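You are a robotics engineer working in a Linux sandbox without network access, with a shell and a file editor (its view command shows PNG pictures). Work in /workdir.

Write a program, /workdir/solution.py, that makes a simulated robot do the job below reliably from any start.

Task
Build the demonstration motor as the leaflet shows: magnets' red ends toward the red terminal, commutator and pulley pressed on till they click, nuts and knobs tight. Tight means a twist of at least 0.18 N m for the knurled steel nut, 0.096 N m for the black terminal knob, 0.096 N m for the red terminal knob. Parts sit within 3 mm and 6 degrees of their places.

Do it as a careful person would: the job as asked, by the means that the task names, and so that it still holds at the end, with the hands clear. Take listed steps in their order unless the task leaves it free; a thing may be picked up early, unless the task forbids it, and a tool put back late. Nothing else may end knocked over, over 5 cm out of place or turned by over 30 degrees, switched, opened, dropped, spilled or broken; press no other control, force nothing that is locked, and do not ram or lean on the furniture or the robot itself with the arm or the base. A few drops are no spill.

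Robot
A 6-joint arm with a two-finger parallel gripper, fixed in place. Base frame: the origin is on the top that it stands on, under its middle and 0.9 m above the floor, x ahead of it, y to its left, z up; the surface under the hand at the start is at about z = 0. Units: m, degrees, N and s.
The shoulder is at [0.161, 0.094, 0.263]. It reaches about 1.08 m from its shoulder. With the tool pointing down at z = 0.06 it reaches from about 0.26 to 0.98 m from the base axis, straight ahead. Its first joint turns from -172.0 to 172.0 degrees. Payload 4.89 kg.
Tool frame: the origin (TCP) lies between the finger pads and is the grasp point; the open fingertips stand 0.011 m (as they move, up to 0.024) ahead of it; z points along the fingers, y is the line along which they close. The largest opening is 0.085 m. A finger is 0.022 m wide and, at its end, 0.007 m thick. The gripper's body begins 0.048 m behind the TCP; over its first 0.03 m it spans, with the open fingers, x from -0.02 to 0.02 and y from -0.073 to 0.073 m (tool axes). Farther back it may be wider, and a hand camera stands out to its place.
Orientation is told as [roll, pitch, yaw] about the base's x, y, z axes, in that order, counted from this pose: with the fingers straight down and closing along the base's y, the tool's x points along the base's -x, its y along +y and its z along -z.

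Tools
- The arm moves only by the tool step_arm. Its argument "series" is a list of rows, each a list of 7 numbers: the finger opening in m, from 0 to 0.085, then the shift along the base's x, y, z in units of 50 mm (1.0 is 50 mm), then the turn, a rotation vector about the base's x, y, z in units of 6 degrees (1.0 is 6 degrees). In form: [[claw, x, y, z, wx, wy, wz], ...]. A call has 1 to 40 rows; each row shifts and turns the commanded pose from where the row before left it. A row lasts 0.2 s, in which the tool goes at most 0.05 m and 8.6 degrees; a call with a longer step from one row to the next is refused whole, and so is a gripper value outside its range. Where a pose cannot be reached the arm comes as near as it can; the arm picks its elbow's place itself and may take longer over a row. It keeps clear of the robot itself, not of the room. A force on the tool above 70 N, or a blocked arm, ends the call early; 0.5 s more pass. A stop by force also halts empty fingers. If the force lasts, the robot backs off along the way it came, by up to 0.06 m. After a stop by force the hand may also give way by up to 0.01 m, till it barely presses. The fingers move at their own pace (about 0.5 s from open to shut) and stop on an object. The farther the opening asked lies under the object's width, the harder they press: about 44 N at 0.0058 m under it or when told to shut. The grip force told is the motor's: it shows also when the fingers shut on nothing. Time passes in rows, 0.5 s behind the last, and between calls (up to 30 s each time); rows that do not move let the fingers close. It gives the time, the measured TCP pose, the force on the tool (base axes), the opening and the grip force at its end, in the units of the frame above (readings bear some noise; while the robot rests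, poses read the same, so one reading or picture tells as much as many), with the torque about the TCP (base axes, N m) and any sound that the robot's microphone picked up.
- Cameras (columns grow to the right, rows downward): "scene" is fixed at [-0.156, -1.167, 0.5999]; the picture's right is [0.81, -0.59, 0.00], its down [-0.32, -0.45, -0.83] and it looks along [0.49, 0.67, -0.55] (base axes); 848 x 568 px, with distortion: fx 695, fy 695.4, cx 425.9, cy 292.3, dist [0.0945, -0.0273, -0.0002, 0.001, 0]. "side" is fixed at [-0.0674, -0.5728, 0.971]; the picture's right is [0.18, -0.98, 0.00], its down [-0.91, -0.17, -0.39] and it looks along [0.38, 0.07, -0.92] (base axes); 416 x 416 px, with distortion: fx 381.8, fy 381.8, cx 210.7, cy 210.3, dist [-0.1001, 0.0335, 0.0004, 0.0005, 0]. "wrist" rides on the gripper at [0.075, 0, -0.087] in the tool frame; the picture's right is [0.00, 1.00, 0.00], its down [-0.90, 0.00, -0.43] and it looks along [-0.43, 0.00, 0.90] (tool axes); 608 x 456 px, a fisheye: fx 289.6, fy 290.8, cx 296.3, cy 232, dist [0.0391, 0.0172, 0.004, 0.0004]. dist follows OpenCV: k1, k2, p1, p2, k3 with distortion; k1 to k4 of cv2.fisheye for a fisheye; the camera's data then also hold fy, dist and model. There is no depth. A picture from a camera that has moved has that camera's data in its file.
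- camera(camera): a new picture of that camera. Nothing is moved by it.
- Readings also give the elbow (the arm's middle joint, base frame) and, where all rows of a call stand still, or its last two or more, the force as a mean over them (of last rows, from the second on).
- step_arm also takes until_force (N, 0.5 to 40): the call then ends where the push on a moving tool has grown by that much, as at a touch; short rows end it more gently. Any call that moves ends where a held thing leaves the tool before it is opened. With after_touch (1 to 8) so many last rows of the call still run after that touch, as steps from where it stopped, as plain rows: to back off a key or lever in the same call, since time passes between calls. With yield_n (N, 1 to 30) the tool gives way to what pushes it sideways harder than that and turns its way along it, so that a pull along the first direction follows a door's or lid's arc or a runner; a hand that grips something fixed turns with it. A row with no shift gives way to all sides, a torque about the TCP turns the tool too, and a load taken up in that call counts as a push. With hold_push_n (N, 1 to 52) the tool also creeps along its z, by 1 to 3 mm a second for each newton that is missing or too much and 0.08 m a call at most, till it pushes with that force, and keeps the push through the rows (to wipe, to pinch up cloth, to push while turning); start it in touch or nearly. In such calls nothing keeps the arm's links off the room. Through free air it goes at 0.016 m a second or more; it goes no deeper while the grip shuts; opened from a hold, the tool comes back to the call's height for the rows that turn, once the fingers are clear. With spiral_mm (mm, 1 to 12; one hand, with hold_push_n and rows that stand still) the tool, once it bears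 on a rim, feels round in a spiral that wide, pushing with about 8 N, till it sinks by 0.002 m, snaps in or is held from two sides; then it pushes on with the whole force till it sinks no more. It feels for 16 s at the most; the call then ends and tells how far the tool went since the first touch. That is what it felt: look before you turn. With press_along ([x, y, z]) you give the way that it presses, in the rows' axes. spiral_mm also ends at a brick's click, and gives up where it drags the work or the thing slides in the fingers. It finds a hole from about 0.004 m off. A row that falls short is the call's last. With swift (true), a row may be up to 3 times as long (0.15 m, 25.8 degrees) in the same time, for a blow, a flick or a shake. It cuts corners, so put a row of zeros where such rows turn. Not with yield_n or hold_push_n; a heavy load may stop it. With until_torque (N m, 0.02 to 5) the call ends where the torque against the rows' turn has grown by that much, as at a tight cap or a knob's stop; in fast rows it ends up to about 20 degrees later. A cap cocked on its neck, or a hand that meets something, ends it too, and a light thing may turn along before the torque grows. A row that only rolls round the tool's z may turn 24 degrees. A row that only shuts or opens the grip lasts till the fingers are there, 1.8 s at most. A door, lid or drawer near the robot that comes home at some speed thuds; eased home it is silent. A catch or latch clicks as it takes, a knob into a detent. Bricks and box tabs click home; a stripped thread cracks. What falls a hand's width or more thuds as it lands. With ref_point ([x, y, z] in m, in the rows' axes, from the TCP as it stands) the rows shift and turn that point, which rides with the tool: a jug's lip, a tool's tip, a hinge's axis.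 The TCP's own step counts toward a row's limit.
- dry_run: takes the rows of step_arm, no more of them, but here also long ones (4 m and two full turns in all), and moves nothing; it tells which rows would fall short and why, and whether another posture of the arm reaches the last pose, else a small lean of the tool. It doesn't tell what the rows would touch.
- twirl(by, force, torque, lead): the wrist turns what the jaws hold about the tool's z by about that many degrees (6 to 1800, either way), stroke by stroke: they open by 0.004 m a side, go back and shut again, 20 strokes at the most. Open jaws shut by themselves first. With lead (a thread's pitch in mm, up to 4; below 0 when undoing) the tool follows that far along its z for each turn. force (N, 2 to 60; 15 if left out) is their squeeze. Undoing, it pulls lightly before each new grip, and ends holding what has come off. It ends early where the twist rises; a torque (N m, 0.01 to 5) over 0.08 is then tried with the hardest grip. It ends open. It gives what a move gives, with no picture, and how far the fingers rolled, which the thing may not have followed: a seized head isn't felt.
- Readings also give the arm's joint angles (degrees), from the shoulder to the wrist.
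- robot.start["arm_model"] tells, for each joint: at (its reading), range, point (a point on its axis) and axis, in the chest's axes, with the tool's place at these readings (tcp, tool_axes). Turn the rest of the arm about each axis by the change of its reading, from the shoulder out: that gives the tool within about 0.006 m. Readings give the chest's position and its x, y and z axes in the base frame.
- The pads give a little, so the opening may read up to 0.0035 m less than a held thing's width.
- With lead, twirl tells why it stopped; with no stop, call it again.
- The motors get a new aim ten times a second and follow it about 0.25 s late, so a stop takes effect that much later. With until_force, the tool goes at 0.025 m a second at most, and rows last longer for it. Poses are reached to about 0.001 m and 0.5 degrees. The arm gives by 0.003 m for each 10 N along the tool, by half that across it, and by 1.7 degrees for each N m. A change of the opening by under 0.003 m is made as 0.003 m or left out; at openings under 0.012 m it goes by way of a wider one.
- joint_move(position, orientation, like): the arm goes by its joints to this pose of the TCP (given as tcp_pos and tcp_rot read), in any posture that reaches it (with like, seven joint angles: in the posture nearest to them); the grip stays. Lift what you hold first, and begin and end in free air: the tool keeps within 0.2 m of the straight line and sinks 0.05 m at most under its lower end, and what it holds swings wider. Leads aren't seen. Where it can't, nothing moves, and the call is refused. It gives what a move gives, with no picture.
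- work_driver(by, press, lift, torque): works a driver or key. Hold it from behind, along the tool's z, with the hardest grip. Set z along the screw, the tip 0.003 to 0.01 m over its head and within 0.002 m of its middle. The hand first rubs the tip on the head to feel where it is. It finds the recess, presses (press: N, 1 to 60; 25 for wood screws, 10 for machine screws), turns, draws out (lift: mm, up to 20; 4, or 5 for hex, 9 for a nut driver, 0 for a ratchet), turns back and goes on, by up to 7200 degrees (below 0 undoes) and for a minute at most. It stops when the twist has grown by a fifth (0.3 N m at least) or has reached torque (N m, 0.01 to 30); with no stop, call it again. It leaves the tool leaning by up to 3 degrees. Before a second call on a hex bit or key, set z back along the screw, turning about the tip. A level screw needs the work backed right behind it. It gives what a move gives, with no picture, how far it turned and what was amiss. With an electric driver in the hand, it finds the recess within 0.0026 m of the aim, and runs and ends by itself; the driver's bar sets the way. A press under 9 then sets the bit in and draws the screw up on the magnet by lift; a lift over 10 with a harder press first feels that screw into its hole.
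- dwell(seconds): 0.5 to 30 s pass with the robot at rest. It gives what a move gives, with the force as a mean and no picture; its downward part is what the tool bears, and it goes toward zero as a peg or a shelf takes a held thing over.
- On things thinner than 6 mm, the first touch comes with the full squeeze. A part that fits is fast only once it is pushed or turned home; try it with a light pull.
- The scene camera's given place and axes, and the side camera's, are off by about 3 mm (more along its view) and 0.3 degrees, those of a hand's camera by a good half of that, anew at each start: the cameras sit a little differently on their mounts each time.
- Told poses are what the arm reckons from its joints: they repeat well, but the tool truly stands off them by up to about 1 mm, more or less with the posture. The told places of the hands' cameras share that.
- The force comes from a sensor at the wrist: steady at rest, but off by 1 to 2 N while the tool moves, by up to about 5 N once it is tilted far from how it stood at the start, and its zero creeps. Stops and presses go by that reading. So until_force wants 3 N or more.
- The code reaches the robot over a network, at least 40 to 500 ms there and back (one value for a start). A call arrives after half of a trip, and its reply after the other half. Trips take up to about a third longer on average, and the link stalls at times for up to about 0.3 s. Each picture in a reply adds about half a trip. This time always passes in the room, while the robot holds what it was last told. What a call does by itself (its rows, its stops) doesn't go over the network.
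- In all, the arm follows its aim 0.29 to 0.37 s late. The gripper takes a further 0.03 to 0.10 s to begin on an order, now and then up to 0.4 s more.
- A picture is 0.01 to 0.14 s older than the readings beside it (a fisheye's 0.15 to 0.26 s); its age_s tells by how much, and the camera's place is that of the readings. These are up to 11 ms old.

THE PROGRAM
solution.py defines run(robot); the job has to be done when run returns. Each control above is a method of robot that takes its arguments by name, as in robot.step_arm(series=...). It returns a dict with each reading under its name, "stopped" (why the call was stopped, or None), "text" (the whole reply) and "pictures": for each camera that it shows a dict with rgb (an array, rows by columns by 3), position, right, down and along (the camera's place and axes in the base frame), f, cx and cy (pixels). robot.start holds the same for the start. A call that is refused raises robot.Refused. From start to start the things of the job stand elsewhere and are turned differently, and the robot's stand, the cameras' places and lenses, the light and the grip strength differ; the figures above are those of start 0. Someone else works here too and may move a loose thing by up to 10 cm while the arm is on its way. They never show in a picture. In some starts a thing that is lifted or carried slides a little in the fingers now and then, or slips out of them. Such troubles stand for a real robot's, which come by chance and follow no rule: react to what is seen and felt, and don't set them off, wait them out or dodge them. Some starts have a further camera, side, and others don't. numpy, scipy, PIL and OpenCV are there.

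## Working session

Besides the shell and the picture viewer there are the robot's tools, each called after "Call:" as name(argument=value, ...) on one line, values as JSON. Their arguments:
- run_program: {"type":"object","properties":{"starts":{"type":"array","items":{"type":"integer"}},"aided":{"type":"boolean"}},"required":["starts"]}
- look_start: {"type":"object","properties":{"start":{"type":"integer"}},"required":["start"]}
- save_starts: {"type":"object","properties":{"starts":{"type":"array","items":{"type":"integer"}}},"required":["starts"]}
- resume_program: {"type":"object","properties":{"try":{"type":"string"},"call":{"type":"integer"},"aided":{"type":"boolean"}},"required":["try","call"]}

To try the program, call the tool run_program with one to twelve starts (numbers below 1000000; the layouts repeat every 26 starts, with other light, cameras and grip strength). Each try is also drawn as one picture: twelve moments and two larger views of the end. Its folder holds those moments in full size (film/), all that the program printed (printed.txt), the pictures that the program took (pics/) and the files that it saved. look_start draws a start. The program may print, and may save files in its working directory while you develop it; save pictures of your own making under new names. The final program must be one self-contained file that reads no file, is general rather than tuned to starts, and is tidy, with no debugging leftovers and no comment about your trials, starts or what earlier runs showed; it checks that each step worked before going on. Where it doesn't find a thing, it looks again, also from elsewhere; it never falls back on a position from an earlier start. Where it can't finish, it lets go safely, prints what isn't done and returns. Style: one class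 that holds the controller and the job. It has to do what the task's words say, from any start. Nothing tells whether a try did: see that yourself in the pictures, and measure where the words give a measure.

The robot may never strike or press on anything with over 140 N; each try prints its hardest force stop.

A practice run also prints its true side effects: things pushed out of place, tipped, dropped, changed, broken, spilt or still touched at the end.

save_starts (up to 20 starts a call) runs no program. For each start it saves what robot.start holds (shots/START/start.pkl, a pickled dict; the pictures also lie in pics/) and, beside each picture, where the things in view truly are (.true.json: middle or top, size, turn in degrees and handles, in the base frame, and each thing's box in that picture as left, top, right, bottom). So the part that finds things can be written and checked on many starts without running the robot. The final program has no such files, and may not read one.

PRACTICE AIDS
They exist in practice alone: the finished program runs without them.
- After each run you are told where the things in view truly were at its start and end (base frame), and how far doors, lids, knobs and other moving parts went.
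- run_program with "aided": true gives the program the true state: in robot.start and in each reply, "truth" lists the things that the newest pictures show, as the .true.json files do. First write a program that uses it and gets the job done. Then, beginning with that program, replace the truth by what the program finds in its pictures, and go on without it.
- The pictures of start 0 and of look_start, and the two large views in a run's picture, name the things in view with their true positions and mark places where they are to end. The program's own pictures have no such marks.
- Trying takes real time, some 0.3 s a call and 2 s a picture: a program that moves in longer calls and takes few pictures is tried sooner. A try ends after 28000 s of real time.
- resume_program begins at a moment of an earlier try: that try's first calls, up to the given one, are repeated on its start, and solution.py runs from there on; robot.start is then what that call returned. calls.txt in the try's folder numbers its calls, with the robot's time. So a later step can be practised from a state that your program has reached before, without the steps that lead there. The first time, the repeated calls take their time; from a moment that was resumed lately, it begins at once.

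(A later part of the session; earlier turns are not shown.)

```bash
cd /workdir/dev; cat hdr* p1_geom.py p2_models.py
```

```text
from collections import namedtuple
from contextlib import suppress
from functools import cached_property, lru_cache
from itertools import product, takewhile

import cv2
import numpy as np
from scipy.spatial import ConvexHull
from scipy.spatial.transform import Rotation

MM = 0.001
UP = np.array([0.0, 0.0, 1.0])


# ---------------------------------------------------------------- poses

def frame(place=(0, 0, 0), turn=(0, 0, 0)):
    """4 x 4 pose from a place and a rotation vector in degrees."""
    pose = np.eye(4)
    pose[:3, :3] = cv2.Rodrigues(np.radians(np.asarray(turn, float)))[0]
    pose[:3, 3] = place
    return pose


def flat(x=0.0, y=0.0, z=0.0, yaw=0.0):
    return frame((x, y, z), (0, 0, yaw))


def inverse(pose):
    return np.linalg.inv(pose)


def apply(pose, points):
    return np.asarray(points, float) @ pose[:3, :3].T + pose[:3, 3]


def shifted(pose, by):
    moved = pose.copy()
    moved[..., :3, 3] += by
    return moved


def turned(pose, turn, about):
    """The pose turned by a rotation vector (degrees) about a point."""
    return frame(about, turn) @ frame(-np.asarray(about, float)) @ pose


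def tipped(axis):
    """The least turn that brings z onto this axis."""
    return frame(turn=unit(np.cross(UP, axis) + [1e-9, 0, 0]) * np.degrees(np.arccos(np.clip(axis[2], -1, 1))))


def turn_between(a, b):
    return Rotation.from_matrix(b[:3, :3] @ a[:3, :3].T).as_rotvec(degrees=True)


def yaw_of(pose):
    return np.degrees(np.arctan2(pose[1, 0], pose[0, 0]))


def tilt_of(pose):
    return np.degrees(np.arccos(np.clip(pose[2, 2], -1, 1)))


def wrapped(angle):
    return (angle + 180) % 360 - 180


def dot(a, b):
    return np.einsum("...i,...i", a, b)


def norm(v):
    return np.sqrt(dot(v, v))


def unit(v):
    return v / (norm(v)[..., None] + 1e-15)


def sphere(count):
    """Directions spread evenly over the sphere."""
    k = np.arange(count) + 0.5
    z = 1 - 2 * k / count
    a = k * np.pi * (3 - np.sqrt(5))
    return np.c_[np.sqrt(1 - z * z) * np.cos(a), np.sqrt(1 - z * z) * np.sin(a), z]


# ---------------------------------------------------------------- shapes (drawn in mm)

Prism = namedtuple("Prism", "outline low high paint pose")


def prism(outline, low, high, paint, at=(0, 0, 0), turn=(0, 0, 0)):
    return Prism(np.asarray(outline, float) * MM, low * MM, high * MM, paint, frame(np.asarray(at) * MM, turn))


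def rod(diameter, low, high, paint, sides=24, **where):
    a = np.arange(sides) * 2 * np.pi / sides
    return prism(np.c_[np.cos(a), np.sin(a)] * diameter / 2, low, high, paint, **where)


def block(length, width, low, high, paint, **where):
    corners = np.array([[1, 1], [-1, 1], [-1, -1], [1, -1]]) * [length / 2, width / 2]
    return prism(corners, low, high, paint, **where)


def spot(diameter, height, paint, facing=1, **where):
    """A round mark on a face that looks up (or down)."""
    low, high = sorted((height - 0.5 * facing, height + 0.1 * facing))
    return rod(diameter, low, high, paint, sides=16, **where)


def fence(length, width, wall, low, high, paint, at=(0, 0, 0), yaw=0.0):
    """Four walls round a pocket of this inner size."""
    place = flat(*at, yaw)
    walls = []
    for side in (1, -1):
        walls.append(block(wall, width + 2 * wall, low, high, paint, turn=(0, 0, yaw),
                           at=apply(place, (side * (length + wall) / 2, 0, 0))))
        walls.append(block(length + wall, wall, low, high - 0.05, paint, turn=(0, 0, yaw),
                           at=apply(place, (0, side * (width + wall) / 2, 0))))
    return walls


class Solid:
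    """Convex pieces, each given by its bounding planes."""

    def __init__(self, hulls):
        self.hulls = hulls
        self.planes = np.vstack(hulls)
        self.first_plane = np.cumsum([0] + [len(hull) for hull in hulls[:-1]])

    def piece_distances(self, points):
        return np.maximum.reduceat(points @ self.planes[:, :3].T + self.planes[:, 3], self.first_plane, axis=1)

    def distance(self, points):
        """Lower bound of each point's distance from the body; negative inside."""
        return self.piece_distances(points).min(1)

    def hides(self, points, eye, owner=None):
        """Which of the points the body hides from the eye; a point's own piece doesn't count."""
        if not len(points):
            return np.zeros(0, bool)
        height = points @ self.planes[:, :3].T + self.planes[:, 3] + 0.3 * MM
        climb = (eye - points) @ self.planes[:, :3].T
        crossing = -height / np.where(np.abs(climb) < 1e-9, 1e-9, climb)
        falling = climb <= -1e-9
        enter = np.maximum.reduceat(np.where(falling, crossing, 0.0), self.first_plane, axis=1)
        leave = np.minimum.reduceat(np.where(falling, 1.0, crossing), self.first_plane, axis=1)
        through = np.maximum(enter, 0) < np.minimum(leave, 1)
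        if owner is not None:
            through[np.arange(len(points)), owner] = False
        return through.any(1)


class Shape(Solid):
    """A rigid body made of prisms, with samples of its edges and of its painted faces."""

    def __init__(self, prisms, step=1.5):
        super().__init__([self.bounding_planes(p) for p in prisms])
        self.prisms = prisms
        self.corners = [apply(p.pose, [(*xy, z) for xy in p.outline for z in (p.low, p.high)]) for p in prisms]
        self.centres = np.array([corners.mean(0) for corners in self.corners])
        self.radii = np.array([norm(corners - corners.mean(0)).max() for corners in self.corners])
        self.edges = self.outer([self.edge_samples(p, step * MM) for p in prisms])
        self.faces = self.outer([self.face_samples(p, step * MM) for p in prisms])
        self.few_edges, self.few_faces = self.some(self.edges, 150), self.some(self.faces, 200)
        self.points = np.vstack(self.corners)
        self.probes = np.vstack([self.points, self.few_faces["point"]])
        self.low, self.high = self.points.min(0), self.points.max(0)
        self.middle = (self.low + self.high) / 2
        self.radius = norm(self.points - self.middle).max()

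    @staticmethod
    def bounding_planes(p):
        hull = ConvexHull(p.outline).equations
        normals = np.vstack([np.c_[hull[:, :2], np.zeros(len(hull))], UP, -UP]) @ p.pose[:3, :3].T
        return np.c_[normals, np.r_[hull[:, 2], -p.high, p.low] - normals @ p.pose[:3, 3]]

    @staticmethod
    def spread(length, step):
        count = max(1, int(round(length / step)))
        return (np.arange(count) + 0.5) / count

    @classmethod
    def edge_samples(cls, p, step):
        corners = np.c_[p.outline, np.zeros(len(p.outline))]
        sides = np.roll(corners, -1, 0) - corners
        outward = unit(np.cross(sides, UP))
        rows = []
        for i, (corner, side) in enumerate(zip(corners, sides)):
            for start, run, left, right in ((corner + p.high * UP, side, outward[i], UP),
                                            (corner + p.low * UP, side, outward[i], -UP),
                                            (corner + p.low * UP, (p.high - p.low) * UP, outward[i - 1], outward[i])):
                t = cls.spread(norm(run), step)
                rows += [np.r_[start + k * run, run / len(t), left, right] for k in t]
        rows = np.array(rows)
        turn = p.pose[:3, :3].T
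        return dict(point=apply(p.pose, rows[:, :3]), run=rows[:, 3:6] @ turn,
                    left=rows[:, 6:9] @ turn, right=rows[:, 9:] @ turn)

    @classmethod
    def face_samples(cls, p, step):
        corners = np.c_[p.outline, np.zeros(len(p.outline))]
        points, areas = [], []
        heights = p.low + (p.high - p.low) * cls.spread(p.high - p.low, step)
        for corner, side in zip(corners, np.roll(corners, -1, 0) - corners):
            t = cls.spread(norm(side), step)
            points += [corner + k * side + z * UP for k in t for z in heights]
            count = len(t) * len(heights)
            areas += [np.cross(side, UP) * (p.high - p.low) / count] * count
        low, size = p.outline.min(0), np.ptp(p.outline, axis=0)
        contour = (p.outline / MM).astype(np.float32)
        grid = [low + size * (a, b) for a in cls.spread(size[0], step) for b in cls.spread(size[1], step)]
        grid = [g for g in grid if cv2.pointPolygonTest(contour, tuple(g / MM), False) > 0]
        for z, facing in ((p.high, 1), (p.low, -1)):
            points += [np.r_[g, z] for g in grid]
            areas += [facing * UP * cv2.contourArea(contour) * MM * MM / len(grid)] * len(grid)
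        return dict(point=apply(p.pose, points), area=np.array(areas) @ p.pose[:3, :3].T, paint=np.full(len(points), p.paint))

    def outer(self, samples):
        """Joins the prisms' samples and drops those that lie inside another prism."""
        owner = np.concatenate([np.full(len(s["point"]), i) for i, s in enumerate(samples)])
        joined = {key: np.concatenate([s[key] for s in samples]) for key in samples[0]}
        depth = self.piece_distances(joined["point"])
        depth[np.arange(len(owner)), owner] = 1
        keep = depth.min(1) > -0.02 * MM
        return {key: value[keep] for key, value in dict(joined, owner=owner).items()}

    @staticmethod
    def some(samples, count):
        picked = np.random.default_rng(0).permutation(len(samples["point"]))[:count]
        return {key: value[picked] for key, value in samples.items()}

    def drawn_edges(self, eye):
        """Indices of the edge samples that show as an outline or a crease from the eye."""
        e = self.edges
        sight = eye - e["point"]
        left, right = dot(sight, e["left"]) > 0, dot(sight, e["right"]) > 0
        sharp = dot(e["left"], e["right"]) < 0.85
        drawn = np.flatnonzero((left != right) | (sharp & left & right))
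        return drawn[~self.hides(e["point"][drawn], eye, e["owner"][drawn])]

    def shown_faces(self, eye):
        """Indices of the face samples that show from the eye."""
        f = self.faces
        facing = np.flatnonzero(dot(eye - f["point"], f["area"]) > 0)
        return facing[~self.hides(f["point"][facing], eye, f["owner"][facing])]


# ---------------------------------------------------------------- the kit and the bench (mm)

TABLE, WOOD, PAPER, GREEN, BRASS, YELLOW, COPPER, RED, BLUE, IRON, STEEL, WHITE, CREAM, DARK, ANY = range(15)

PLATE = 20.0
BRUSH_ANGLE = 50.0
BRUSH_PLACES = [side * 58 * np.array([np.cos(np.radians(BRUSH_ANGLE)), np.sin(np.radians(BRUSH_ANGLE))])
                for side in (1, -1)]


def base_prisms():
    """The base: x runs toward the red terminal, y away from the terminals."""
    prisms = [block(229, 135, 5, PLATE, GREEN), rod(26.2, PLATE - 1, PLATE + 6.2, GREEN), spot(20.8, PLATE + 6.2, GREEN)]
    for side, brush_place in zip((1, -1), BRUSH_PLACES):
        prisms += fence(17.6, 39.4, 2.2, PLATE - 1, PLATE + 6.2, GREEN, at=(side * 29, 0, 0))
        prisms += fence(56.6, 25.5, 2.2, PLATE - 1, PLATE + 22.2, GREEN, at=(side * 74, 0, 0))
        prisms += fence(19.4, 19.4, 2.2, PLATE - 1, PLATE + 10.2, GREEN, at=(*brush_place, 0), yaw=BRUSH_ANGLE)
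        prisms += [block(57.7, 26.7, PLATE - 1, PLATE + 18, GREEN, at=(side * 74, 0, 0)),
                   rod(5.6, PLATE - 1, PLATE + 101.5, STEEL, sides=12, at=(0, side * 52, 0)),
                   rod(13.4, PLATE - 1, PLATE + 7.8, BRASS, at=(side * 96, -48, 0)),
                   rod(4, PLATE, PLATE + 19.7, BRASS, sides=12, at=(side * 96, -48, 0)),
                   block(14, 14, PLATE - 1, PLATE + 0.1, RED if side > 0 else DARK, at=(side * 76, -54, 0))]
    return prisms


def shoe_prisms():
    hollow = [(-8 + 4 * (1 - (y / 13) ** 2), y) for y in np.linspace(13, -13, 7)]
    return [prism([(8, -18), (8, 18), (-8, 18)] + hollow + [(-8, -18)], 0, 46, IRON)]


ALONG_X, ALONG_Y, ALONG_Z = np.eye(3)
HALF_TURNS = {"x": (180, 0, 0), "y": (0, 180, 0), "z": (0, 0, 180)}


class Kind:
    """A sort of thing. Its frame has the origin in the middle of its underside and z up as it is meant to stand.

    paints: those that give it away in a picture.
    same: the half turns that leave it looking the same; "round" for any turn about z.
    pinches: (width, point between the fingers, line along which they close; None for any line round z).
    """

    def __init__(self, name, prisms, paints, same=(), pinches=(), count=1, step=1.5):
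        self.name, self.paints, self.count = name, paints, count
        self.shape = Shape(prisms, step)
        self.pinches = [(width * MM, np.array(point) * MM, line) for width, point, line in pinches]
        self.round = "round" in same
        half_turns = {axis: turned(np.eye(4), turn, self.shape.middle) for axis, turn in HALF_TURNS.items()}
        self.flips = [np.eye(4)] + [half_turns[axis] for axis in same if axis in half_turns]
        self.lookalikes = [np.eye(4)]
        for flip in half_turns.values():
            if all(self.angle_between(flip, other) > 90 for other in self.lookalikes):
                self.lookalikes.append(flip)
        faces = self.shape.faces
        painted = np.isin(faces["paint"], paints)
        self.heart = np.average(faces["point"][painted], 0, norm(faces["area"][painted]))
        self.girth = np.median(faces["point"][painted].std(0))

    @cached_property
    def weight(self):
        """Its centre of mass."""
        volumes = [cv2.contourArea((p.outline / MM).astype(np.float32)) * (p.high - p.low) for p in self.shape.prisms]
        return np.average(self.shape.centres, 0, volumes)

    def grounded(self, pose):
        return shifted(pose, -UP * apply(pose, self.shape.points)[:, 2].min())

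    def leanings(self, rest, angle):
        """The poses, tipped by this angle from a rest, from which it sinks back into that rest."""
        paths = [[self.grounded(frame(turn=axis * angle * share) @ rest) for share in (1.25, 1, 0.6, 0.3, 0)]
                 for axis in (ALONG_X, -ALONG_X, ALONG_Y, -ALONG_Y)]
        return [path[1] for path in paths if (np.diff([apply(pose, self.weight)[2] for pose in path]) < 0).all()]

    @cached_property
    def rests(self):
        """The poses in which it can lie on a level top, each with its middle over the origin; upright first."""
        weight, faces = self.weight, ConvexHull(self.shape.points).equations
        feet = weight - (faces[:, :3] @ weight + faces[:, 3])[:, None] * faces[:, :3]
        stable = faces[(feet @ faces[:, :3].T + faces[:, 3]).max(1) < 0.005 * MM]
        ups = [UP]
        for up in -stable[np.argsort(stable[:, 2]), :3]:
            up = np.array([norm(up[:2]), 0, up[2]]) if self.round else up
            alike = [flip[:3, :3] @ up for flip in self.flips]
            if all(abs(a[2] - b[2]) > 0.1 if self.round else a @ b < 0.97 for a in alike for b in ups):
                ups.append(up)
        return [self.grounded(inverse(tipped(up)) @ frame(-self.shape.middle)) for up in ups]

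    def tilt(self, pose):
        return min(tilt_of(pose @ flip) for flip in self.flips)

    def angle_between(self, a, b):
        """The least turn, in degrees, that makes the thing at one pose look as at the other."""
        turns = [a[:3, :3].T @ b[:3, :3] @ flip[:3, :3] for flip in self.flips]
        return np.degrees(np.arccos(np.clip(max(t[2, 2] if self.round else (t.trace() - 1) / 2 for t in turns), -1, 1)))


def knob_kind(name, paint):
    return Kind(name, [rod(20, 0, 17, paint), spot(6, 0, DARK, facing=-1)], [paint], ["round"],
                [(20, (0, 0, 11), None), (17, (0, 0, 8.5), ALONG_Z)])


BASE = Kind("base", base_prisms(), [GREEN], step=3)
LEAFLET = Kind("leaflet", [block(424, 3, 0, 297, PAPER, at=(0, 1.5, 0), turn=(-29, 0, 0))], [PAPER], count=2, step=8)
PLAIN_TRAY = Kind("tray", [block(131, 279, 0, 9, WOOD), rod(16, 8, 25, WOOD, at=(36, 106, 0)),
                           spot(8, 25, DARK, at=(36, 106, 0))], [WOOD], step=4)
PEGS = np.array([(x, 115.5, 0) for x in (-33, 33)])
FITTED_TRAY = Kind("tray with holders",
                   [block(131, 279, 0, 9, WOOD), rod(20, 8, 17, WOOD, at=(-37.6, -55, 0)), spot(13, 17, DARK, at=(-37.6, -55, 0))]
                   + [wall for y in (7.5, 62.5) for wall in fence(19, 19, 2, 8, 19, WOOD, at=(-37.8, y, 0))]
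                   + [block(32, 8, 8, 18, WOOD, at=(38, y, 0)) for y in (-28, 28)]
                   + [rod(5, 8, 29, WOOD, sides=12, at=peg) for peg in PEGS], [WOOD], step=4)
RACK = Kind("rack", [block(96, 248, 0, 18, WOOD)]
            + [block(36 if x * y > 1000 else 18, 36, 17, 42, ANY, at=(x, y, 0)) for x in (-25, 25) for y in (-93, -31, 31, 93)],
            [WOOD], step=4)
PEDESTAL = Kind("pedestal", [block(290, 365, 0, 104, DARK, at=(25, -38, 0))], [DARK], step=30)

CUP = Kind("bearing cup", [rod(17.7, 0, 20, BRASS), spot(8, 20, BRASS)], [BRASS], ["round"],
           [(17.7, (0, 0, 14), None), (20, (0, 0, 10), ALONG_Z)])
SHOE = Kind("pole shoe", shoe_prisms(), [IRON], ["x"],
            [(36, (0, 0, z), ALONG_Y) for z in (34, 23, 12)] + [(16, (0, 0, z), ALONG_X) for z in (34, 12)]
            + [(46, (0, 0, 23), ALONG_Z)], count=2)
MAGNET = Kind("bar magnet", [block(27.5, 21.8, 0, 16, paint, at=(x, 0, 0)) for x, paint in ((13.75, RED), (-13.75, BLUE))],
              [RED, BLUE], ["x"],
              [(22, (x, 0, 11), ALONG_Y) for x in (0, -12, 12)] + [(55, (0, 0, 8), ALONG_X), (16, (0, 0, 8), ALONG_Z)], count=2)
ROTOR = Kind("rotor", [rod(6, 0, 118, STEEL, sides=12), rod(40.4, 24.5, 40, COPPER), rod(32.2, 20.5, 44.5, COPPER),
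                       rod(12, 40, 47.5, WHITE)], [COPPER], ["round"],
             [(6, (0, 0, z), None) for z in (104, 80, 60)] + [(40.4, (0, 0, 32), None)])
COMMUTATOR = Kind("commutator", [rod(22, 0, 16, COPPER), spot(18.6, 16, WHITE), spot(8.6, 16.1, DARK), spot(8, 0, DARK, facing=-1)],
                  [COPPER, WHITE], ["round"], [(21.6, (0, 0, 10), None), (16, (0, 0, 8), ALONG_Z)])
BRUSH = Kind("brush holder", [block(15, 15.6, 0, 67, DARK), block(38.8, 5.8, 56.5, 62, BRASS, at=(-19.4, 0, 0)),
                              block(7.6, 4.6, 57, 62, IRON, at=(-41.7, 0, 0)), rod(7, 66, 69, BRASS, sides=12)], [DARK], [],
             [(15.8, (0, 0, z), ALONG_Y) for z in (56, 36)] + [(15.8, (0, 0, 30), ALONG_X)], count=2)
PILLAR = Kind("pillar", [rod(16.1, 0, 78, CREAM), spot(7.5, 78, DARK), spot(7.5, 0, DARK, facing=-1)], [CREAM], ["round", "x"],
              [(15.7, (0, 0, z), None) for z in (66, 39, 12)], count=2)
BRIDGE = Kind("bridge", [block(24, 128, 0, 8, STEEL)]
              + [spot(size, z, DARK, facing=1 if z else -1, at=(0, y, 0))
                 for size, y in ((12.5, 0), (7, 52), (7, -52)) for z in (8, 0)], [STEEL], ["x", "y", "z"],
              [(24, (0, y, 5), ALONG_X) for y in (0, -20, 20)] + [(8, (0, 20, 4), ALONG_Z)])
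BUSH = Kind("flanged bush", [rod(19.8, 7, 18, BRASS), rod(12, 0, 7.5, BRASS), spot(7.6, 18, BRASS), spot(6.5, 0, BRASS, facing=-1)],
            [BRASS], ["round"], [(19.7, (0, 0, 14), None), (18, (0, 0, 9), ALONG_Z)])
NUT = Kind("knurled nut", [rod(26, 4, 13.5, STEEL), rod(14, 0, 4.5, STEEL), spot(7.2, 13.5, DARK), spot(7.2, 0, DARK, facing=-1)],
           [STEEL, IRON], ["round"], [(25.3, (0, 0, 9), None), (13.5, (0, 0, 6.7), ALONG_Z)], count=2)
PULLEY = Kind("pulley", [rod(35.2, 16.6, 20, YELLOW), rod(35.2, 10.2, 13.6, YELLOW), rod(33, 11, 19, DARK), rod(17.5, 0, 11, DARK)],
              [YELLOW], ["round"], [(35.5, (0, 0, 15), None), (20, (0, 0, 10), ALONG_Z)])
RED_KNOB = knob_kind("red knob", RED)
BLACK_KNOB = knob_kind("black knob", DARK)
PARTS = [BRIDGE, MAGNET, ROTOR, BRUSH, PILLAR, SHOE, PULLEY, NUT, COMMUTATOR, RED_KNOB, BLACK_KNOB, BUSH, CUP]


class Thing:
    """A thing of some kind, or a bare shape, at a pose in the robot's frame."""

    def __init__(self, what, pose):
        self.kind, self.shape = (what, what.shape) if isinstance(what, Kind) else (None, what)
        self.pose, self.doubtful, self.score = pose, False, 1.0

    @property
    def middle(self):
        return apply(self.pose, self.shape.middle)

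    def depth_of(self, points):
        """How far inside the thing each point lies; negative outside."""
        return -self.shape.distance(apply(inverse(self.pose), points))


# ---------------------------------------------------------------- the hand

HAND_DOWN = np.diag([-1.0, 1.0, -1.0, 1.0])
CAMERA = frame((0.0751, 0, -0.0868), (0, -25.48, 0)) @ flat(yaw=90)
FULLY_OPEN = 0.085


def tip_reach(opening):
    """How far the fingertips stand ahead of the TCP at this opening."""
    return np.sqrt(0.0571 ** 2 - (opening / 2 - 0.0049) ** 2) - 0.0325


@lru_cache(maxsize=None)
def hand_shape(opening_mm, whole=True):
    """The fingers in the tool frame; if whole, with the camera and the last link of the arm."""
    inner, tip = opening_mm / 2, tip_reach(opening_mm * MM) / MM
    wide, back = 60 + 0.12 * opening_mm, -66 - 0.15 * opening_mm
    finger = [([(inner, tip), (inner, tip - 38), (inner + 7, tip - 38), (inner + 7, tip)], 11),
              ([(inner + 6, tip - 4), (inner + 6, tip - 44), (inner + 13.5, tip - 44), (inner + 13.5, tip - 4)], 9),
              ([(inner + 2, tip - 36), (inner + 2, tip - 50), (inner + 32, tip - 50), (inner + 32, tip - 42),
                (inner + 13.5, tip - 35)], 14),
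              ([(inner + 2, tip - 40), (5, -80), (20, -86), (inner + 14, tip - 40)], 20),
              ([(inner + 20, tip - 45), (25, -90), (wide, back - 18), (wide + 2, back), (inner + 33, tip - 45)], 14)]
    prisms = [prism((np.array(outline) * [side, 1])[::side], -half, half, DARK, turn=[120 / 3 ** 0.5] * 3)
              for outline, half in finger for side in (1, -1)]
    prisms.append(block(40, 50, -80, -50, DARK))
    if whole:
        prisms += [rod(77, -160, -80, DARK), rod(88, -295, -159, DARK), block(21, 34, -118, -82, DARK, at=(-45.5, 0, 0)),
                   block(36, 32, -114, -78, DARK, at=(79, 0, 0)), block(30, 20, -128, -98, DARK, at=(50, 0, 0))]
    return Shape(prisms, step=5)
```

```bash
cd /workdir/dev; cat p3_vision.py
```

```text
# ---------------------------------------------------------------- pictures

TABLE_COLOUR = np.array([170.0, 152.0, 126.0])
SHADE_LOW, SHADE_STEP, SHADE_BINS = np.array([2.3, -0.9, -1.9]), np.array([0.15, 0.025, 0.025]), (26, 112, 120)

# For each paint, blobs of (share, three mean tones, their three spreads) once the picture is balanced.
PAINTS = {
    TABLE: [(0.90, 5.01, 0.11, -0.18, 0.16, 0.020, 0.025), (0.10, 4.67, 0.12, -0.20, 0.19, 0.022, 0.026)],
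    WOOD: [(0.51, 4.87, 0.28, -0.42, 0.19, 0.023, 0.041), (0.49, 4.56, 0.31, -0.48, 0.23, 0.027, 0.038)],
    PAPER: [(1.00, 4.98, 0.08, -0.10, 0.21, 0.018, 0.023)],
    GREEN: [(0.89, 4.14, -0.34, -0.18, 0.30, 0.056, 0.032), (0.11, 4.41, -0.16, -0.16, 0.27, 0.109, 0.046)],
    BRASS: [(0.73, 4.24, 0.34, -1.12, 0.20, 0.029, 0.146), (0.16, 3.77, 0.53, -1.32, 0.18, 0.088, 0.189),
            (0.11, 5.24, 0.14, -0.79, 0.17, 0.073, 0.245)],
    YELLOW: [(0.82, 4.60, 0.35, -1.42, 0.15, 0.021, 0.129), (0.18, 4.95, 0.28, -0.89, 0.12, 0.026, 0.077)],
    COPPER: [(0.54, 4.10, 0.76, -0.70, 0.25, 0.045, 0.067), (0.25, 4.15, 0.59, -0.51, 0.47, 0.101, 0.103),
             (0.21, 4.12, 0.35, -0.22, 0.28, 0.115, 0.093)],
    RED: [(0.45, 4.32, 1.13, -0.12, 0.18, 0.099, 0.044), (0.37, 4.88, 0.57, -0.06, 0.28, 0.254, 0.028),
          (0.17, 3.65, 1.04, -0.25, 0.19, 0.179, 0.095)],
    BLUE: [(0.81, 4.40, -0.26, 0.50, 0.34, 0.099, 0.081), (0.19, 5.10, -0.02, 0.14, 0.24, 0.035, 0.066)],
    IRON: [(0.62, 3.80, 0.10, -0.15, 0.33, 0.036, 0.046), (0.30, 4.44, 0.04, -0.00, 0.30, 0.028, 0.035),
           (0.08, 3.85, 0.27, -0.36, 0.17, 0.041, 0.078)],
    STEEL: [(0.50, 4.99, 0.08, -0.07, 0.16, 0.018, 0.020), (0.42, 5.32, 0.04, -0.03, 0.18, 0.022, 0.026),
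            (0.08, 4.46, 0.21, -0.29, 0.18, 0.092, 0.122)],
    WHITE: [(0.66, 5.32, 0.10, -0.17, 0.14, 0.023, 0.026), (0.34, 5.04, 0.13, -0.19, 0.19, 0.026, 0.024)],
    CREAM: [(0.60, 4.84, 0.14, -0.25, 0.19, 0.024, 0.032), (0.15, 4.53, 0.18, -0.30, 0.19, 0.027, 0.037),
            (0.25, 5.25, 0.105, -0.205, 0.10, 0.015, 0.020)],
    DARK: [(0.77, 3.49, 0.19, -0.20, 0.29, 0.066, 0.099), (0.23, 3.88, 0.06, -0.04, 0.33, 0.031, 0.039)],
}


def tones(rgb):
    """Brightness, and red and blue against green, all as logarithms."""
    logs = np.log(rgb + 10.0)
    return np.stack([logs.mean(-1), logs[..., 0] - logs[..., 1], logs[..., 2] - logs[..., 1]], -1)


@lru_cache(maxsize=None)
def paint_table():
    """For each paint and shade: from -1, surely another paint, to 1, surely this one."""
    shades = SHADE_LOW + SHADE_STEP * (np.indices(SHADE_BINS).reshape(3, -1).T + 0.5)
    density = np.full((ANY, len(shades)), 1e-3)
    for paint, blobs in PAINTS.items():
        for share, *blob in blobs:
            middle, spread = np.array(blob[:3]), np.array(blob[3:])
            offness = (((shades - middle) / spread) ** 2).sum(1)
            density[paint] += share / 15.75 / spread.prod() * (1 + offness / 10) ** -6.5
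    common = np.full(ANY, 0.02)
    common[[TABLE, WOOD, GREEN]] = 0.45, 0.2, 0.1
    odds = density / (common @ density + 0.01 - common[:, None] * density)
    return np.vstack([np.clip(np.log(odds) / 2.5, -1, 1), np.zeros(len(shades))]).astype(np.float32)


def looks_of(faces, pose):
    """The paints that faces show at a pose, or at many. Steel mirrors what is round it, unless it faces up."""
    return np.where((faces["paint"] == STEEL) & (pose[..., 2, :3] @ unit(faces["area"]).T < 0.7), ANY, faces["paint"])


class View:
    """A picture with its camera. With the fingers' opening it is one of the hand's camera, and tells the tool's pose."""

    def __init__(self, picture, opening=None):
        self.told = frame(picture["position"])
        self.told[:3, :3] = Rotation.from_matrix(np.array([picture[k] for k in ("right", "down", "along")]).T).as_matrix()
        self.tool, self.opening = self.told @ inverse(CAMERA), opening
        self.smooth = cv2.GaussianBlur(picture["rgb"].astype(np.float32), (0, 0), 0.6)
        self.focal = np.array([picture["f"], picture.get("fy", picture["f"])])
        self.centre = np.array([picture["cx"], picture["cy"]])
        self.lens = np.r_[picture.get("dist", []), np.zeros(5)]
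        self.fisheye = picture.get("model") == "fisheye"
        self.size = np.array(self.smooth.shape[1::-1])
        self.shade = None
        self.mount(np.zeros(6))
        self.lit = np.zeros(self.size[::-1], np.uint8)
        self.lit[3:-3, 3:-3] = 1
        if self.fisheye:
            self.lit *= norm(np.indices(self.size).T - self.centre) < 1.06 * self.focal[0]
        self.clear = self.lit.copy()
        if opening is not None:
            for piece in hand_shape(round(opening / MM), False).corners:
                outline = cv2.convexHull(self.project(apply(self.tool, piece)).astype(np.int32))
                cv2.fillConvexPoly(self.clear, outline, 0)
                cv2.polylines(self.clear, [outline], True, 0, 11)

    def mount(self, offset):
        """Sets how the camera sits off its told place: a shift and a turn (radians) in its own axes."""
        pose = self.told @ frame(offset[:3], np.degrees(offset[3:]))
        self.eye, self.axes = pose[:3, 3], pose[:3, :3]

    def project(self, points):
        seen = (points - self.eye) @ self.axes
        x, y, z, k = seen[..., 0], seen[..., 1], seen[..., 2], self.lens
        if self.fisheye:
            radius = np.sqrt(x * x + y * y) + 1e-12
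            angle = np.arctan2(radius, z)
            square = angle * angle
            scale = angle / radius * (1 + square * (k[0] + square * (k[1] + square * (k[2] + square * k[3]))))
            x, y = x * scale, y * scale
        else:
            x, y = (np.clip(v / np.maximum(z, 1e-6), -1.2, 1.2) for v in (x, y))
            square = x * x + y * y
            scale = 1 + square * (k[0] + square * (k[1] + square * k[4])) + 2 * (k[2] * y + k[3] * x)
            x, y = x * scale + k[3] * square, y * scale + k[2] * square
        return np.stack([x * self.focal[0] + self.centre[0], y * self.focal[1] + self.centre[1]], -1)

    def pixel(self, spots):
        """Index of the pixels at these spots; spots outside fall on the border, which is never clear."""
        column, row = (np.clip(spots[..., k] + 0.5, 0, self.size[k] - 1).astype(int) for k in (0, 1))
        return row, column

    def sees(self, points):
        return self.clear[self.pixel(self.project(points))] > 0

    def balance(self, table):
        """Sorts the pixels into shades, given the colour that the table has for this camera."""
        rgb = self.smooth * (TABLE_COLOUR / table).astype(np.float32)
        first = tones(rgb[::4, ::4]) - tones(TABLE_COLOUR)
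        bare = (norm(first[..., 1:]) < 0.05) & (self.clear[::4, ::4] > 0)
        if bare.mean() > 0.03:
            usual = np.percentile(first[bare, 0], 70)
            weight = bare * np.exp(3 * np.minimum(first[..., 0] - usual, 0))
            total, weight = (cv2.GaussianBlur(layer, (0, 0), 9) for layer in (weight * (first[..., 0] - usual), weight))
            light = cv2.resize(usual + total / (weight + 0.01), self.size, interpolation=cv2.INTER_LINEAR)
            rgb = rgb * np.exp(-light[..., None])
        bins = ((tones(rgb) - SHADE_LOW) / SHADE_STEP).astype(int)
        self.shade = np.ravel_multi_index(np.moveaxis(bins, -1, 0), SHADE_BINS, mode="clip").astype(np.int32)
        self.balanced = rgb

    def blockers(self, things, middle, radius):
        """The pieces of these things that may stand between the eye and a ball."""
        sight, hulls = middle - self.eye, []
        for thing in things:
            centres = apply(thing.pose, thing.shape.centres) - self.eye
            along = np.clip(centres @ sight / (sight @ sight), 0, 1)
            near = np.flatnonzero(norm(centres - along[:, None] * sight) < thing.shape.radii + radius)
            hulls += [thing.shape.hulls[k] @ inverse(thing.pose) for k in near]
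        return Solid(hulls) if hulls else None

    @cached_property
    def slopes(self):
        """Each pixel's structure tensor, on a scale where 1 is a plain edge."""
        dx, dy = (cv2.Sobel(self.smooth, -1, *order, scale=1 / 8) for order in ((1, 0), (0, 1)))
        plain = 7 + 0.1 * self.smooth.mean(-1, keepdims=True)
        return np.stack([dot(a, b) for a, b in ((dx, dx), (dx, dy), (dy, dy))], -1) / plain ** 2

    def edges_at(self, spots, normals):
        """How plain an edge with this normal lies at each spot (0 to 1)."""
        xx, xy, yy = np.moveaxis(self.slopes[self.pixel(spots)], -1, 0)
        x, y = np.moveaxis(normals, -1, 0)
        across = np.clip(xx * x * x + 2 * xy * x * y + yy * y * y, 0, xx + yy)
        return np.clip(np.sqrt(across) - np.sqrt(xx + yy - across), 0, 1)

    def edges_near(self, spots, normals, reach):
        """For each spot: how far along its normal the likeliest edge lies, and how plain it is (0 to 1)."""
        steps = np.arange(-reach - 1, reach + 1.01, 0.5)
        line = (spots[:, None] + steps[:, None] * normals[:, None]).astype(np.float32)
        profile = cv2.remap(self.smooth, line[..., 0], line[..., 1], cv2.INTER_CUBIC, borderMode=cv2.BORDER_REPLICATE)
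        slope = norm(profile[:, 2:] - profile[:, :-2])
        before, here, after, steps = slope[:, :-2], slope[:, 1:-1], slope[:, 2:], steps[2:-2]
        merit = ((here >= before) & (here > after)) * np.sqrt(here) * np.exp(-(steps / reach) ** 2)
        best = np.arange(len(spots)), merit.argmax(1)
        bend = np.minimum((before - 2 * here + after)[best], -1e-6)
        offset = steps[best[1]] + np.clip(0.25 * (before - after)[best] / bend, -0.25, 0.25)
        contrast = (here[best] - 2.5) / (5 + 0.1 * profile.mean((1, 2)))
        return offset, np.clip(contrast, 0, 1) * (merit[best] > 0)


class Sighting:
    """One thing in one picture, with whatever may hide it."""

    def __init__(self, thing, view, others=(), held=False):
        self.shape, self.view = thing.shape, view
        self.usable = view.lit if held else view.clear
        fingers = [Thing(hand_shape(round(view.opening / MM), False), view.tool)] if held else []
        self.blockers = view.blockers([*others, *fingers], thing.middle, thing.shape.radius + 5 * MM)

    def open_to_view(self, points):
        spots = self.view.project(points)
        seen = self.usable[self.view.pixel(spots)] > 0
        if self.blockers:
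            seen[seen] = ~self.blockers.hides(points[seen], self.view.eye)
        return seen, spots[seen]

    def share(self, pose):
        """How much of the thing nothing else hides."""
        return self.open_to_view(apply(pose, self.shape.few_faces["point"][:60]))[0].mean()

    def edges(self, pose, reach):
        """The visible edge samples: place, normal in the picture, length in pixels, offset found, plainness."""
        drawn = self.shape.drawn_edges(apply(inverse(pose), self.view.eye))
        points = apply(pose, self.shape.edges["point"][drawn])
        seen, spots = self.open_to_view(points)
        if not seen.any():
            return None
        points = points[seen]
        run = self.view.project(points + self.shape.edges["run"][drawn[seen]] @ pose[:3, :3].T) - spots
        normals = unit(run)[:, ::-1] * [1, -1]
        return points, normals, np.minimum(norm(run), 4), *self.view.edges_near(spots, normals, reach)

    def scan(self, pose, poses):
        """A quick measure, for many poses near one, of how plain the edges are where each would put them."""
        found = self.edges(pose, 2.0)
        if found is None:
            return np.zeros(len(poses))
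        points, normals, length = (values[::1 + len(values) // 200] for values in found[:3])
        moved = apply(inverse(pose), points) @ poses[:, :3, :3].transpose(0, 2, 1) + poses[:, None, :3, 3]
        return self.view.edges_at(self.view.project(moved), normals) @ length / length.sum()

    def snugness(self, pose):
        """The share of the visible edges that lie right on edges of the picture."""
        found = self.edges(pose, 2.0)
        if found is None:
            return 0.0
        _, _, length, offset, plain = found
        return length @ (plain * np.exp(-(offset / 0.6) ** 2)) / length.sum()

    def match(self, pose):
        """Sums over the visible edges (length, length borne out) and faces (area, area of the right paint)."""
        found = self.edges(pose, 2.0)
        if found is None:
            return np.zeros(4)
        _, _, length, offset, plain = found
        faces, eye = self.shape.faces, apply(inverse(pose), self.view.eye)
        shown, looks = self.shape.shown_faces(eye), looks_of(faces, pose)
        shown = shown[looks[shown] != ANY]
        seen, spots = self.open_to_view(apply(pose, faces["point"][shown]))
        shown = shown[seen]
        sight = eye - faces["point"][shown]
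        area = dot(sight, faces["area"][shown]) / norm(sight) ** 3 * self.view.focal.prod()
        paint = paint_table()[looks[shown], self.view.shade[self.view.pixel(spots)]]
        return np.array([length.sum(), length @ (plain * np.exp(-(offset / 1.2) ** 2)), area.sum(), area @ paint])


class Outline:
    """A shape's edges just as one picture shows them, to follow the thing closely in later pictures."""

    def __init__(self, sighting, pose):
        shape, eye = sighting.shape, apply(inverse(pose), sighting.view.eye)
        self.middle, self.radius = shape.middle, shape.radius
        drawn = shape.drawn_edges(eye)
        drawn = drawn[sighting.open_to_view(apply(pose, shape.edges["point"][drawn]))[0]]
        points, normals, _, offset, plain = sighting.edges(pose, 2.0)
        aside = unit(np.cross(shape.edges["point"][drawn] - eye, shape.edges["run"][drawn]))
        pixels = dot(sighting.view.project(points + MM * aside @ pose[:3, :3].T) - sighting.view.project(points), normals)
        keep = (plain > 0.3) & (np.abs(pixels) > 0.2)
        self.edges = dict(point=shape.edges["point"][drawn][keep] + MM * aside[keep] * (offset / pixels)[keep, None],
                          run=shape.edges["run"][drawn][keep])

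    def drawn_edges(self, eye):
        return np.arange(len(self.edges["point"]))


def likeness(sightings, pose):
    """How well the pictures bear out the edges (0 to 1) and the paint (-1 to 1) of a thing at this pose."""
    length, borne_out, area, painted = sum((s.match(pose) for s in sightings), np.zeros(4))
    return borne_out / (length + 10), painted / (area + 10)


def fit_edges(sightings, pose, spread, reaches, axes=np.eye(3), mount=None, hinge=None):
    """Moves the pose till the shape's edges lie on those in the pictures.

    spread: how far it may be off along (mm) and about (degrees) the given axes. reaches: how many pixels far each
    round looks. With mount, the camera's own offset is found too and written into it. The shape turns about its
    middle, or about its point hinge.
    """
    if not sightings:
        return pose
    hinge = sightings[0].shape.middle if hinge is None else hinge
    pivot, start = apply(pose, hinge), pose
    scale = np.r_[np.multiply(spread[:3], MM), np.radians(spread[3:]), np.repeat([2 * MM, 0.005], 3) * (mount is not None)]
    state = np.zeros(12)
    if mount is not None:
        state[6:] = mount / scale[6:]
    for reach in reaches:
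        rows, offsets, weights = [], [], []
        for sighting in sightings:
            found, view = sighting.edges(pose, reach), sighting.view
            if found is None:
                continue
            points, normals, length, offset, plain = found
            spots = view.project(points + np.vstack([np.zeros(3), 1e-5 * np.eye(3)])[:, None])
            slope = dot(spots[1:] - spots[0], normals).T / 1e-5
            rows.append(np.c_[slope @ axes, np.cross(points - apply(pose, hinge), slope) @ axes,
                              -slope @ view.axes, -np.cross(points - view.eye, slope) @ view.axes] * scale)
            offsets.append(offset)
            weights.append(length * plain / 3)
        if not rows:
            break
        rows, offsets, weights = np.vstack(rows), np.concatenate(offsets), np.concatenate(weights)
        step = np.zeros(12)
        for tolerance in (0.8 * reach, 0.5 * reach, 0.3 * reach, 0.3 * reach):
            trust = weights / (1 + ((offsets - rows @ step) / tolerance) ** 2)
            step = np.linalg.solve(rows.T @ (rows * trust[:, None]) + np.eye(12), rows.T @ (trust * offsets) - state)
        state += step
        change = state * scale
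        pose = shifted(turned(start, np.degrees(axes @ change[3:6]), pivot), axes @ change[:3])
        if mount is not None:
            mount[:] = change[6:]
            for sighting in sightings:
                sighting.view.mount(mount)
    return pose
```

```bash
cd /workdir/dev; cat p4_arm.py
```

```text
# ---------------------------------------------------------------- the arm

def thinned(points, cell):
    return points[np.unique(np.floor(points / cell).astype(int), axis=0, return_index=True)[1]]


@lru_cache(maxsize=None)
def hand_probes(opening_mm):
    """Points on the fingers and, fewer, on the rest of the hand."""
    shape = hand_shape(opening_mm)
    points = np.vstack([shape.edges["point"], shape.faces["point"]])
    fingers = points[:, 2] > -0.04
    return thinned(points[fingers], 4 * MM), thinned(points[~fingers], 11 * MM)


class Posture:
    """The arm with its elbow up, for one tool pose or many. Its leeway, roughly in m, is negative past a limit."""

    SHOULDER = np.array([0.06, 0.0, 0.263])
    UPPER, FORE, SIDE, LINK, TOOL = 0.425, 0.392, 0.134, 0.1, 0.242
    MAST = np.array([-0.1, -0.18])
    MAST_GAPS = np.array([0.117, 0.1, 0.086, 0.088, 0.104, 0.09, 0.15])

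    def __init__(self, tool):
        x, z = tool[..., :3, 0], tool[..., :3, 2]
        wrist = tool[..., :3, 3] - self.TOOL * z - self.SHOULDER
        radius = np.maximum(norm(wrist[..., :2]), self.SIDE)
        swing = np.arctan2(wrist[..., 1], wrist[..., 0]) - np.arcsin(self.SIDE / radius)
        ahead = np.stack([np.cos(swing), np.sin(swing), 0 * swing], -1)
        left = np.cross(UP, ahead)
        link = unit(np.cross(z, left))
        end = wrist - self.LINK * link - self.SIDE * left
        span = norm(end)
        cosine = (span ** 2 + self.UPPER ** 2 - self.FORE ** 2) / (2 * span * self.UPPER)
        lift = np.arctan2(dot(end, ahead), end[..., 2]) - np.arccos(np.clip(cosine, -1, 1))
        elbow = self.UPPER * (np.sin(lift)[..., None] * ahead + np.cos(lift)[..., None] * UP)
        self.swing = np.degrees(swing)
        self.roll = np.degrees(np.arctan2(dot(np.cross(x, link), z), -dot(x, link)))
        forearm = [end + k * (elbow - end) for k in np.linspace(0, 1, 6)]
        gaps = norm((np.stack(forearm + [elbow + self.SIDE * left], -2) + self.SHOULDER)[..., :2] - self.MAST)
        self.leeway = np.min([self.UPPER + self.FORE - 0.003 - span, span - 0.17, radius - 0.23, (gaps - self.MAST_GAPS).min(-1),
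                              0.002 * (170 - np.abs(self.roll)), 0.2 * (0.9 - np.abs(dot(z, left)))], 0)
        self.links = np.stack(forearm[:3] + [end + k * left for k in (0.07, self.SIDE)]
                              + [wrist - self.LINK * link / 2], -2) + self.SHOULDER


def lean_of(tools):
    return np.degrees(np.arccos(np.clip(-tools[..., 2, 2], -1, 1)))


def upright_tools(tips, opening):
    """Poses of the hand pointing down with its fingertips at a point, 5 degrees apart, in the order of the wrist's roll."""
    tools = np.array([flat(*tips + UP * tip_reach(opening), yaw) @ HAND_DOWN for yaw in range(0, 360, 5)])
    return tools[np.argsort(Posture(tools).roll)]


def polar(tool):
    """A tool pose as bearing, radius and height about the arm's column, and as heading and lean against that bearing."""
    offset = tool[:3, 3] - Posture.SHOULDER * [1, 1, 0]
    bearing = np.degrees(np.arctan2(offset[1], offset[0]))
    local = flat(yaw=-bearing) @ tool
    return np.r_[bearing, norm(offset[:2]), offset[2], yaw_of(inverse(tipped(-local[:3, 2])) @ local @ HAND_DOWN), -local[:2, 2]]


def from_polar(bearing, radius, height, heading, *lean):
    tip = tipped(np.r_[lean, np.sqrt(1 - dot(lean, lean))])
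    return flat(*Posture.SHOULDER[:2], height, bearing) @ flat(radius) @ tip @ flat(yaw=heading) @ HAND_DOWN


def arc(start, goal, detour, pace):
    """Tool poses, a row apart, that swing from start to goal. A detour lists stations on the way, each as its
    share of the way, its bearing against the direct way, its radius and its height."""
    first, last = polar(start), polar(goal)
    unwound = first[3] - np.diff(Posture(np.array([start, goal])).roll)[0]
    last[3] = unwound + wrapped(last[3] - unwound)
    stations = [first] + [first + share * (last - first) for share, *_ in detour] + [last]
    for station, (_, aside, radius, height) in zip(stations[1:], detour):
        station[:3] = station[0] + aside, radius, height
    poses = [start]
    for a, b in zip(stations, stations[1:]):
        way = b - a
        length = norm(np.r_[np.radians(way[0]) * max(a[1], b[1]), way[1:3]])
        count = int(max(length, np.hypot(way[0] + way[3], 75 * norm(way[4:])) / 200) / pace) + 1
        poses += [from_polar(*(a + way * (k + 1) / count)) for k in range(count)]
    return np.array(poses)


def detours(start, goal, count):
    """No detour, then some at random, the shorter ones first."""
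    dice = np.random.default_rng(0)
    ends = polar(start)[1:3], polar(goal)[1:3]
    ways = [[(share, dice.uniform(-15, 15), dice.uniform(0.4, 0.95), dice.uniform(0.08, 0.3)) for share in shares]
            for shares in ((0.5,), (0,), (1,), (0, 0.5), (0.5, 1), (0, 1)) for _ in range(count // 6)]

    def length(way):
        stations = [(0, *ends[0]), *((aside / 80, radius, height) for _, aside, radius, height in way), (0, *ends[1])]
        return norm(np.diff(stations, axis=0)).sum()

    return [[]] + sorted(ways, key=length)


# ---------------------------------------------------------------- free space

class Terrain:
    """The height of the things on the bench over a square round a point."""

    MARGINS = (1.5 * MM, 4 * MM, 8 * MM, 14 * MM)

    def __init__(self, things, centre, half=0.3, cell=MM):
        self.cell, self.corner, self.size = cell, np.asarray(centre[:2]) - half, int(2 * half / cell)
        self.heights = np.zeros((self.size, self.size), np.float32)
        self.grown = {}
        for thing in things:
            for corners, hull in zip(thing.shape.corners, thing.shape.hulls):
                self.add(apply(thing.pose, corners), hull @ inverse(thing.pose))

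    def add(self, corners, hull):
        cells = (corners[:, :2] - self.corner) / self.cell
        low, high = (np.clip(bound, 0, self.size).astype(int) for bound in (cells.min(0), cells.max(0) + 2))
        if (high <= low).any():
            return
        x, y = (self.corner[k] + self.cell * np.arange(low[k], high[k]) for k in (0, 1))
        top, bottom = np.full((len(x), len(y)), 1.0), np.full((len(x), len(y)), -1.0)
        for a, b, c, d in hull:
            level = -(a * x[:, None] + b * y + d - 0.4 * self.cell * np.hypot(a, b)) / (c if abs(c) > 1e-6 else 1e-6)
            top, bottom = (np.minimum(top, level), bottom) if c > -1e-6 else (top, np.maximum(bottom, level))
        patch = self.heights[low[0]:high[0], low[1]:high[1]]
        np.maximum(patch, np.where(top >= bottom, top, 0), out=patch, casting="unsafe")

    def under(self, points, margin=0.0):
        """The greatest height within margin of each point; for a negative margin, the least."""
        reach = int(round(margin / self.cell))
        if reach not in self.grown:
            disc = cv2.getStructuringElement(cv2.MORPH_ELLIPSE, (2 * abs(reach) + 1,) * 2)
            self.grown[reach] = (cv2.dilate if reach > 0 else cv2.erode)(self.heights, disc)
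        cells = np.clip((points[..., :2] - self.corner) / self.cell + 0.5, 0, self.size - 1).astype(int)
        return self.grown[reach][cells[..., 0], cells[..., 1]]

    def headroom(self, poses, points, margin):
        """For each pose, how far the lowest of the points that ride on it stays above the terrain."""
        placed = points @ poses[:, :3, :3].transpose(0, 2, 1) + poses[:, None, :3, 3]
        return (placed[..., 2] - self.under(placed, margin)).min(1)

    def clears(self, posture):
        """Whether the arm's wrist and forearm stay off the terrain."""
        return (posture.links[..., 2] - self.under(posture.links, 0.06)).min(-1) > 0.06

    def room(self, tools, openings, best=3):
        """For each tool pose: 0 where the hand would touch something, up to best where it has ample room."""
        grade = np.zeros(len(tools), int)
        alive = np.arange(len(tools))
        for level in range(best):
            for which, above in enumerate((1.5 * MM, 3 * MM)):
                for opening in openings:
                    probes = hand_probes(round(opening / MM))[which]
                    alive = alive[self.headroom(tools[alive], probes, self.MARGINS[level + which]) > above]
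            grade[alive] += 1
        return grade


Grasps = namedtuple("Grasps", "tool width family cost skew")
PAD_SPOTS = [(11, 0), (7, 0), (5, 0), (3, 0), (2, 5), (2, -5), (3, 9), (3, -9), (0, 0), (-1, 2), (-1, -2)]


def contact_patch(shape, width, point, line):
    """The points between two pads that close along a line where they would touch the shape."""
    across = np.eye(3)[np.abs(line) < 0.5]
    points = point + np.mgrid[-20:21, -20:21].reshape(2, -1).T @ across * MM
    gaps = np.maximum(*(shape.distance(points + side * line * (width / 2 + MM)) for side in (1, -1)))
    return points[np.abs(gaps - gaps[len(gaps) // 2]) < (0.3 if line[2] else 0.05) * MM]


@lru_cache(maxsize=None)
def grasps_of(kind):
    """Ways to take a part, as tool poses in its own frame. All of one family come to the same hold: they differ by
    the part's roundness, or by a skew of the pads against flat faces, which the part follows as the fingers shut.
    PAD_SPOTS tells where on the pads the pinch lies: so many mm behind their tips and beside their middle."""
    rows = []
    spins = [flat(yaw=yaw) for yaw in (range(0, 360, 10) if kind.round else [0])]
    for number, (width, point, line) in enumerate(kind.pinches):
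        hand, lines = hand_shape(round(width / MM) + 4), [ALONG_Y] if line is None else [line, -line]
        patch = contact_patch(kind.shape, width, point, lines[0])
        for y, pitch, (bite, aside) in product(lines, [0] if kind.round and line is not None else np.arange(0, 360, 7.5), PAD_SPOTS):
            z = frame(turn=y * pitch)[:3, :3] @ (ALONG_X if abs(y[2]) > 0.5 else -UP)
            tool = np.eye(4)
            tool[:3] = np.c_[np.cross(y, z), y, z, point + z * (bite * MM - tip_reach(width)) + np.cross(y, z) * aside * MM]
            touched = apply(inverse(tool), patch)
            touched = touched[(np.abs(touched[:, 0]) < 9.5 * MM) & (touched[:, 2] < tip_reach(width) - 1.5 * MM)]
            if len(touched) >= 3 and hand.distance(apply(inverse(tool), kind.shape.probes)).min() > MM:
                family, cost = len(rows), 0.7 * number + (8 / bite if bite > 2 else 5 - bite / 2) + max(36 / len(touched) - 4, 0)
                rows += [(spin @ tool, width, family, cost, 0) for spin in spins]
                rows += [(turned(tool, tool[:3, 0] * skew, point), width, family, cost + 3 + 0.3 * abs(skew), skew)
                         for skew in ((-12, -6, 6, 12) if kind is BRIDGE and bite >= 3 else ())]
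    return Grasps(*map(np.array, zip(*rows)))


def pushes(part, way, opening, side, dice, count=4000):
    """Tool poses drawn at random, the better ones first, that have a fingertip behind a part, ready to push it one way.
    side: which finger pushes; 0 for both, shut."""
    tools = np.tile(np.eye(4), (count, 1, 1))
    turns = Rotation.from_euler("zxz", dice.uniform(0, (360, 75, 360), (count, 3)), degrees=True)
    tools[:, :3, :3] = turns.as_matrix() @ HAND_DOWN[:3, :3]
    faces = side * (opening / 2 + np.array([0, 7 * MM])) if side else (-7 * MM, 7 * MM)
    corners = [(x, y, tip_reach(opening)) for x in (-11 * MM, 11 * MM) for y in faces] @ tools[:, :3, :3].transpose(0, 2, 1)
    lowest = corners[..., 2].min(1)
    lowness = np.exp((lowest[:, None] - corners[..., 2]) / (2 * MM))
    tips = (corners * lowness[..., None]).sum(1) / lowness.sum(1)[:, None]
    points = apply(part.pose, part.shape.probes)
    bite, behind = dice.uniform(3 * MM, 10 * MM, count), dice.uniform(-4 * MM, 12 * MM, count)
    tools[:, :3, 3] = part.middle + np.outer(((points - part.middle) @ way).min() - behind, way) - tips
    tools[:, 2, 3] = points[:, 2].max() - bite - lowest
    return tools[np.argsort(lean_of(tools) / 25 - bite / (3 * MM) + behind / (4 * MM))]
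```

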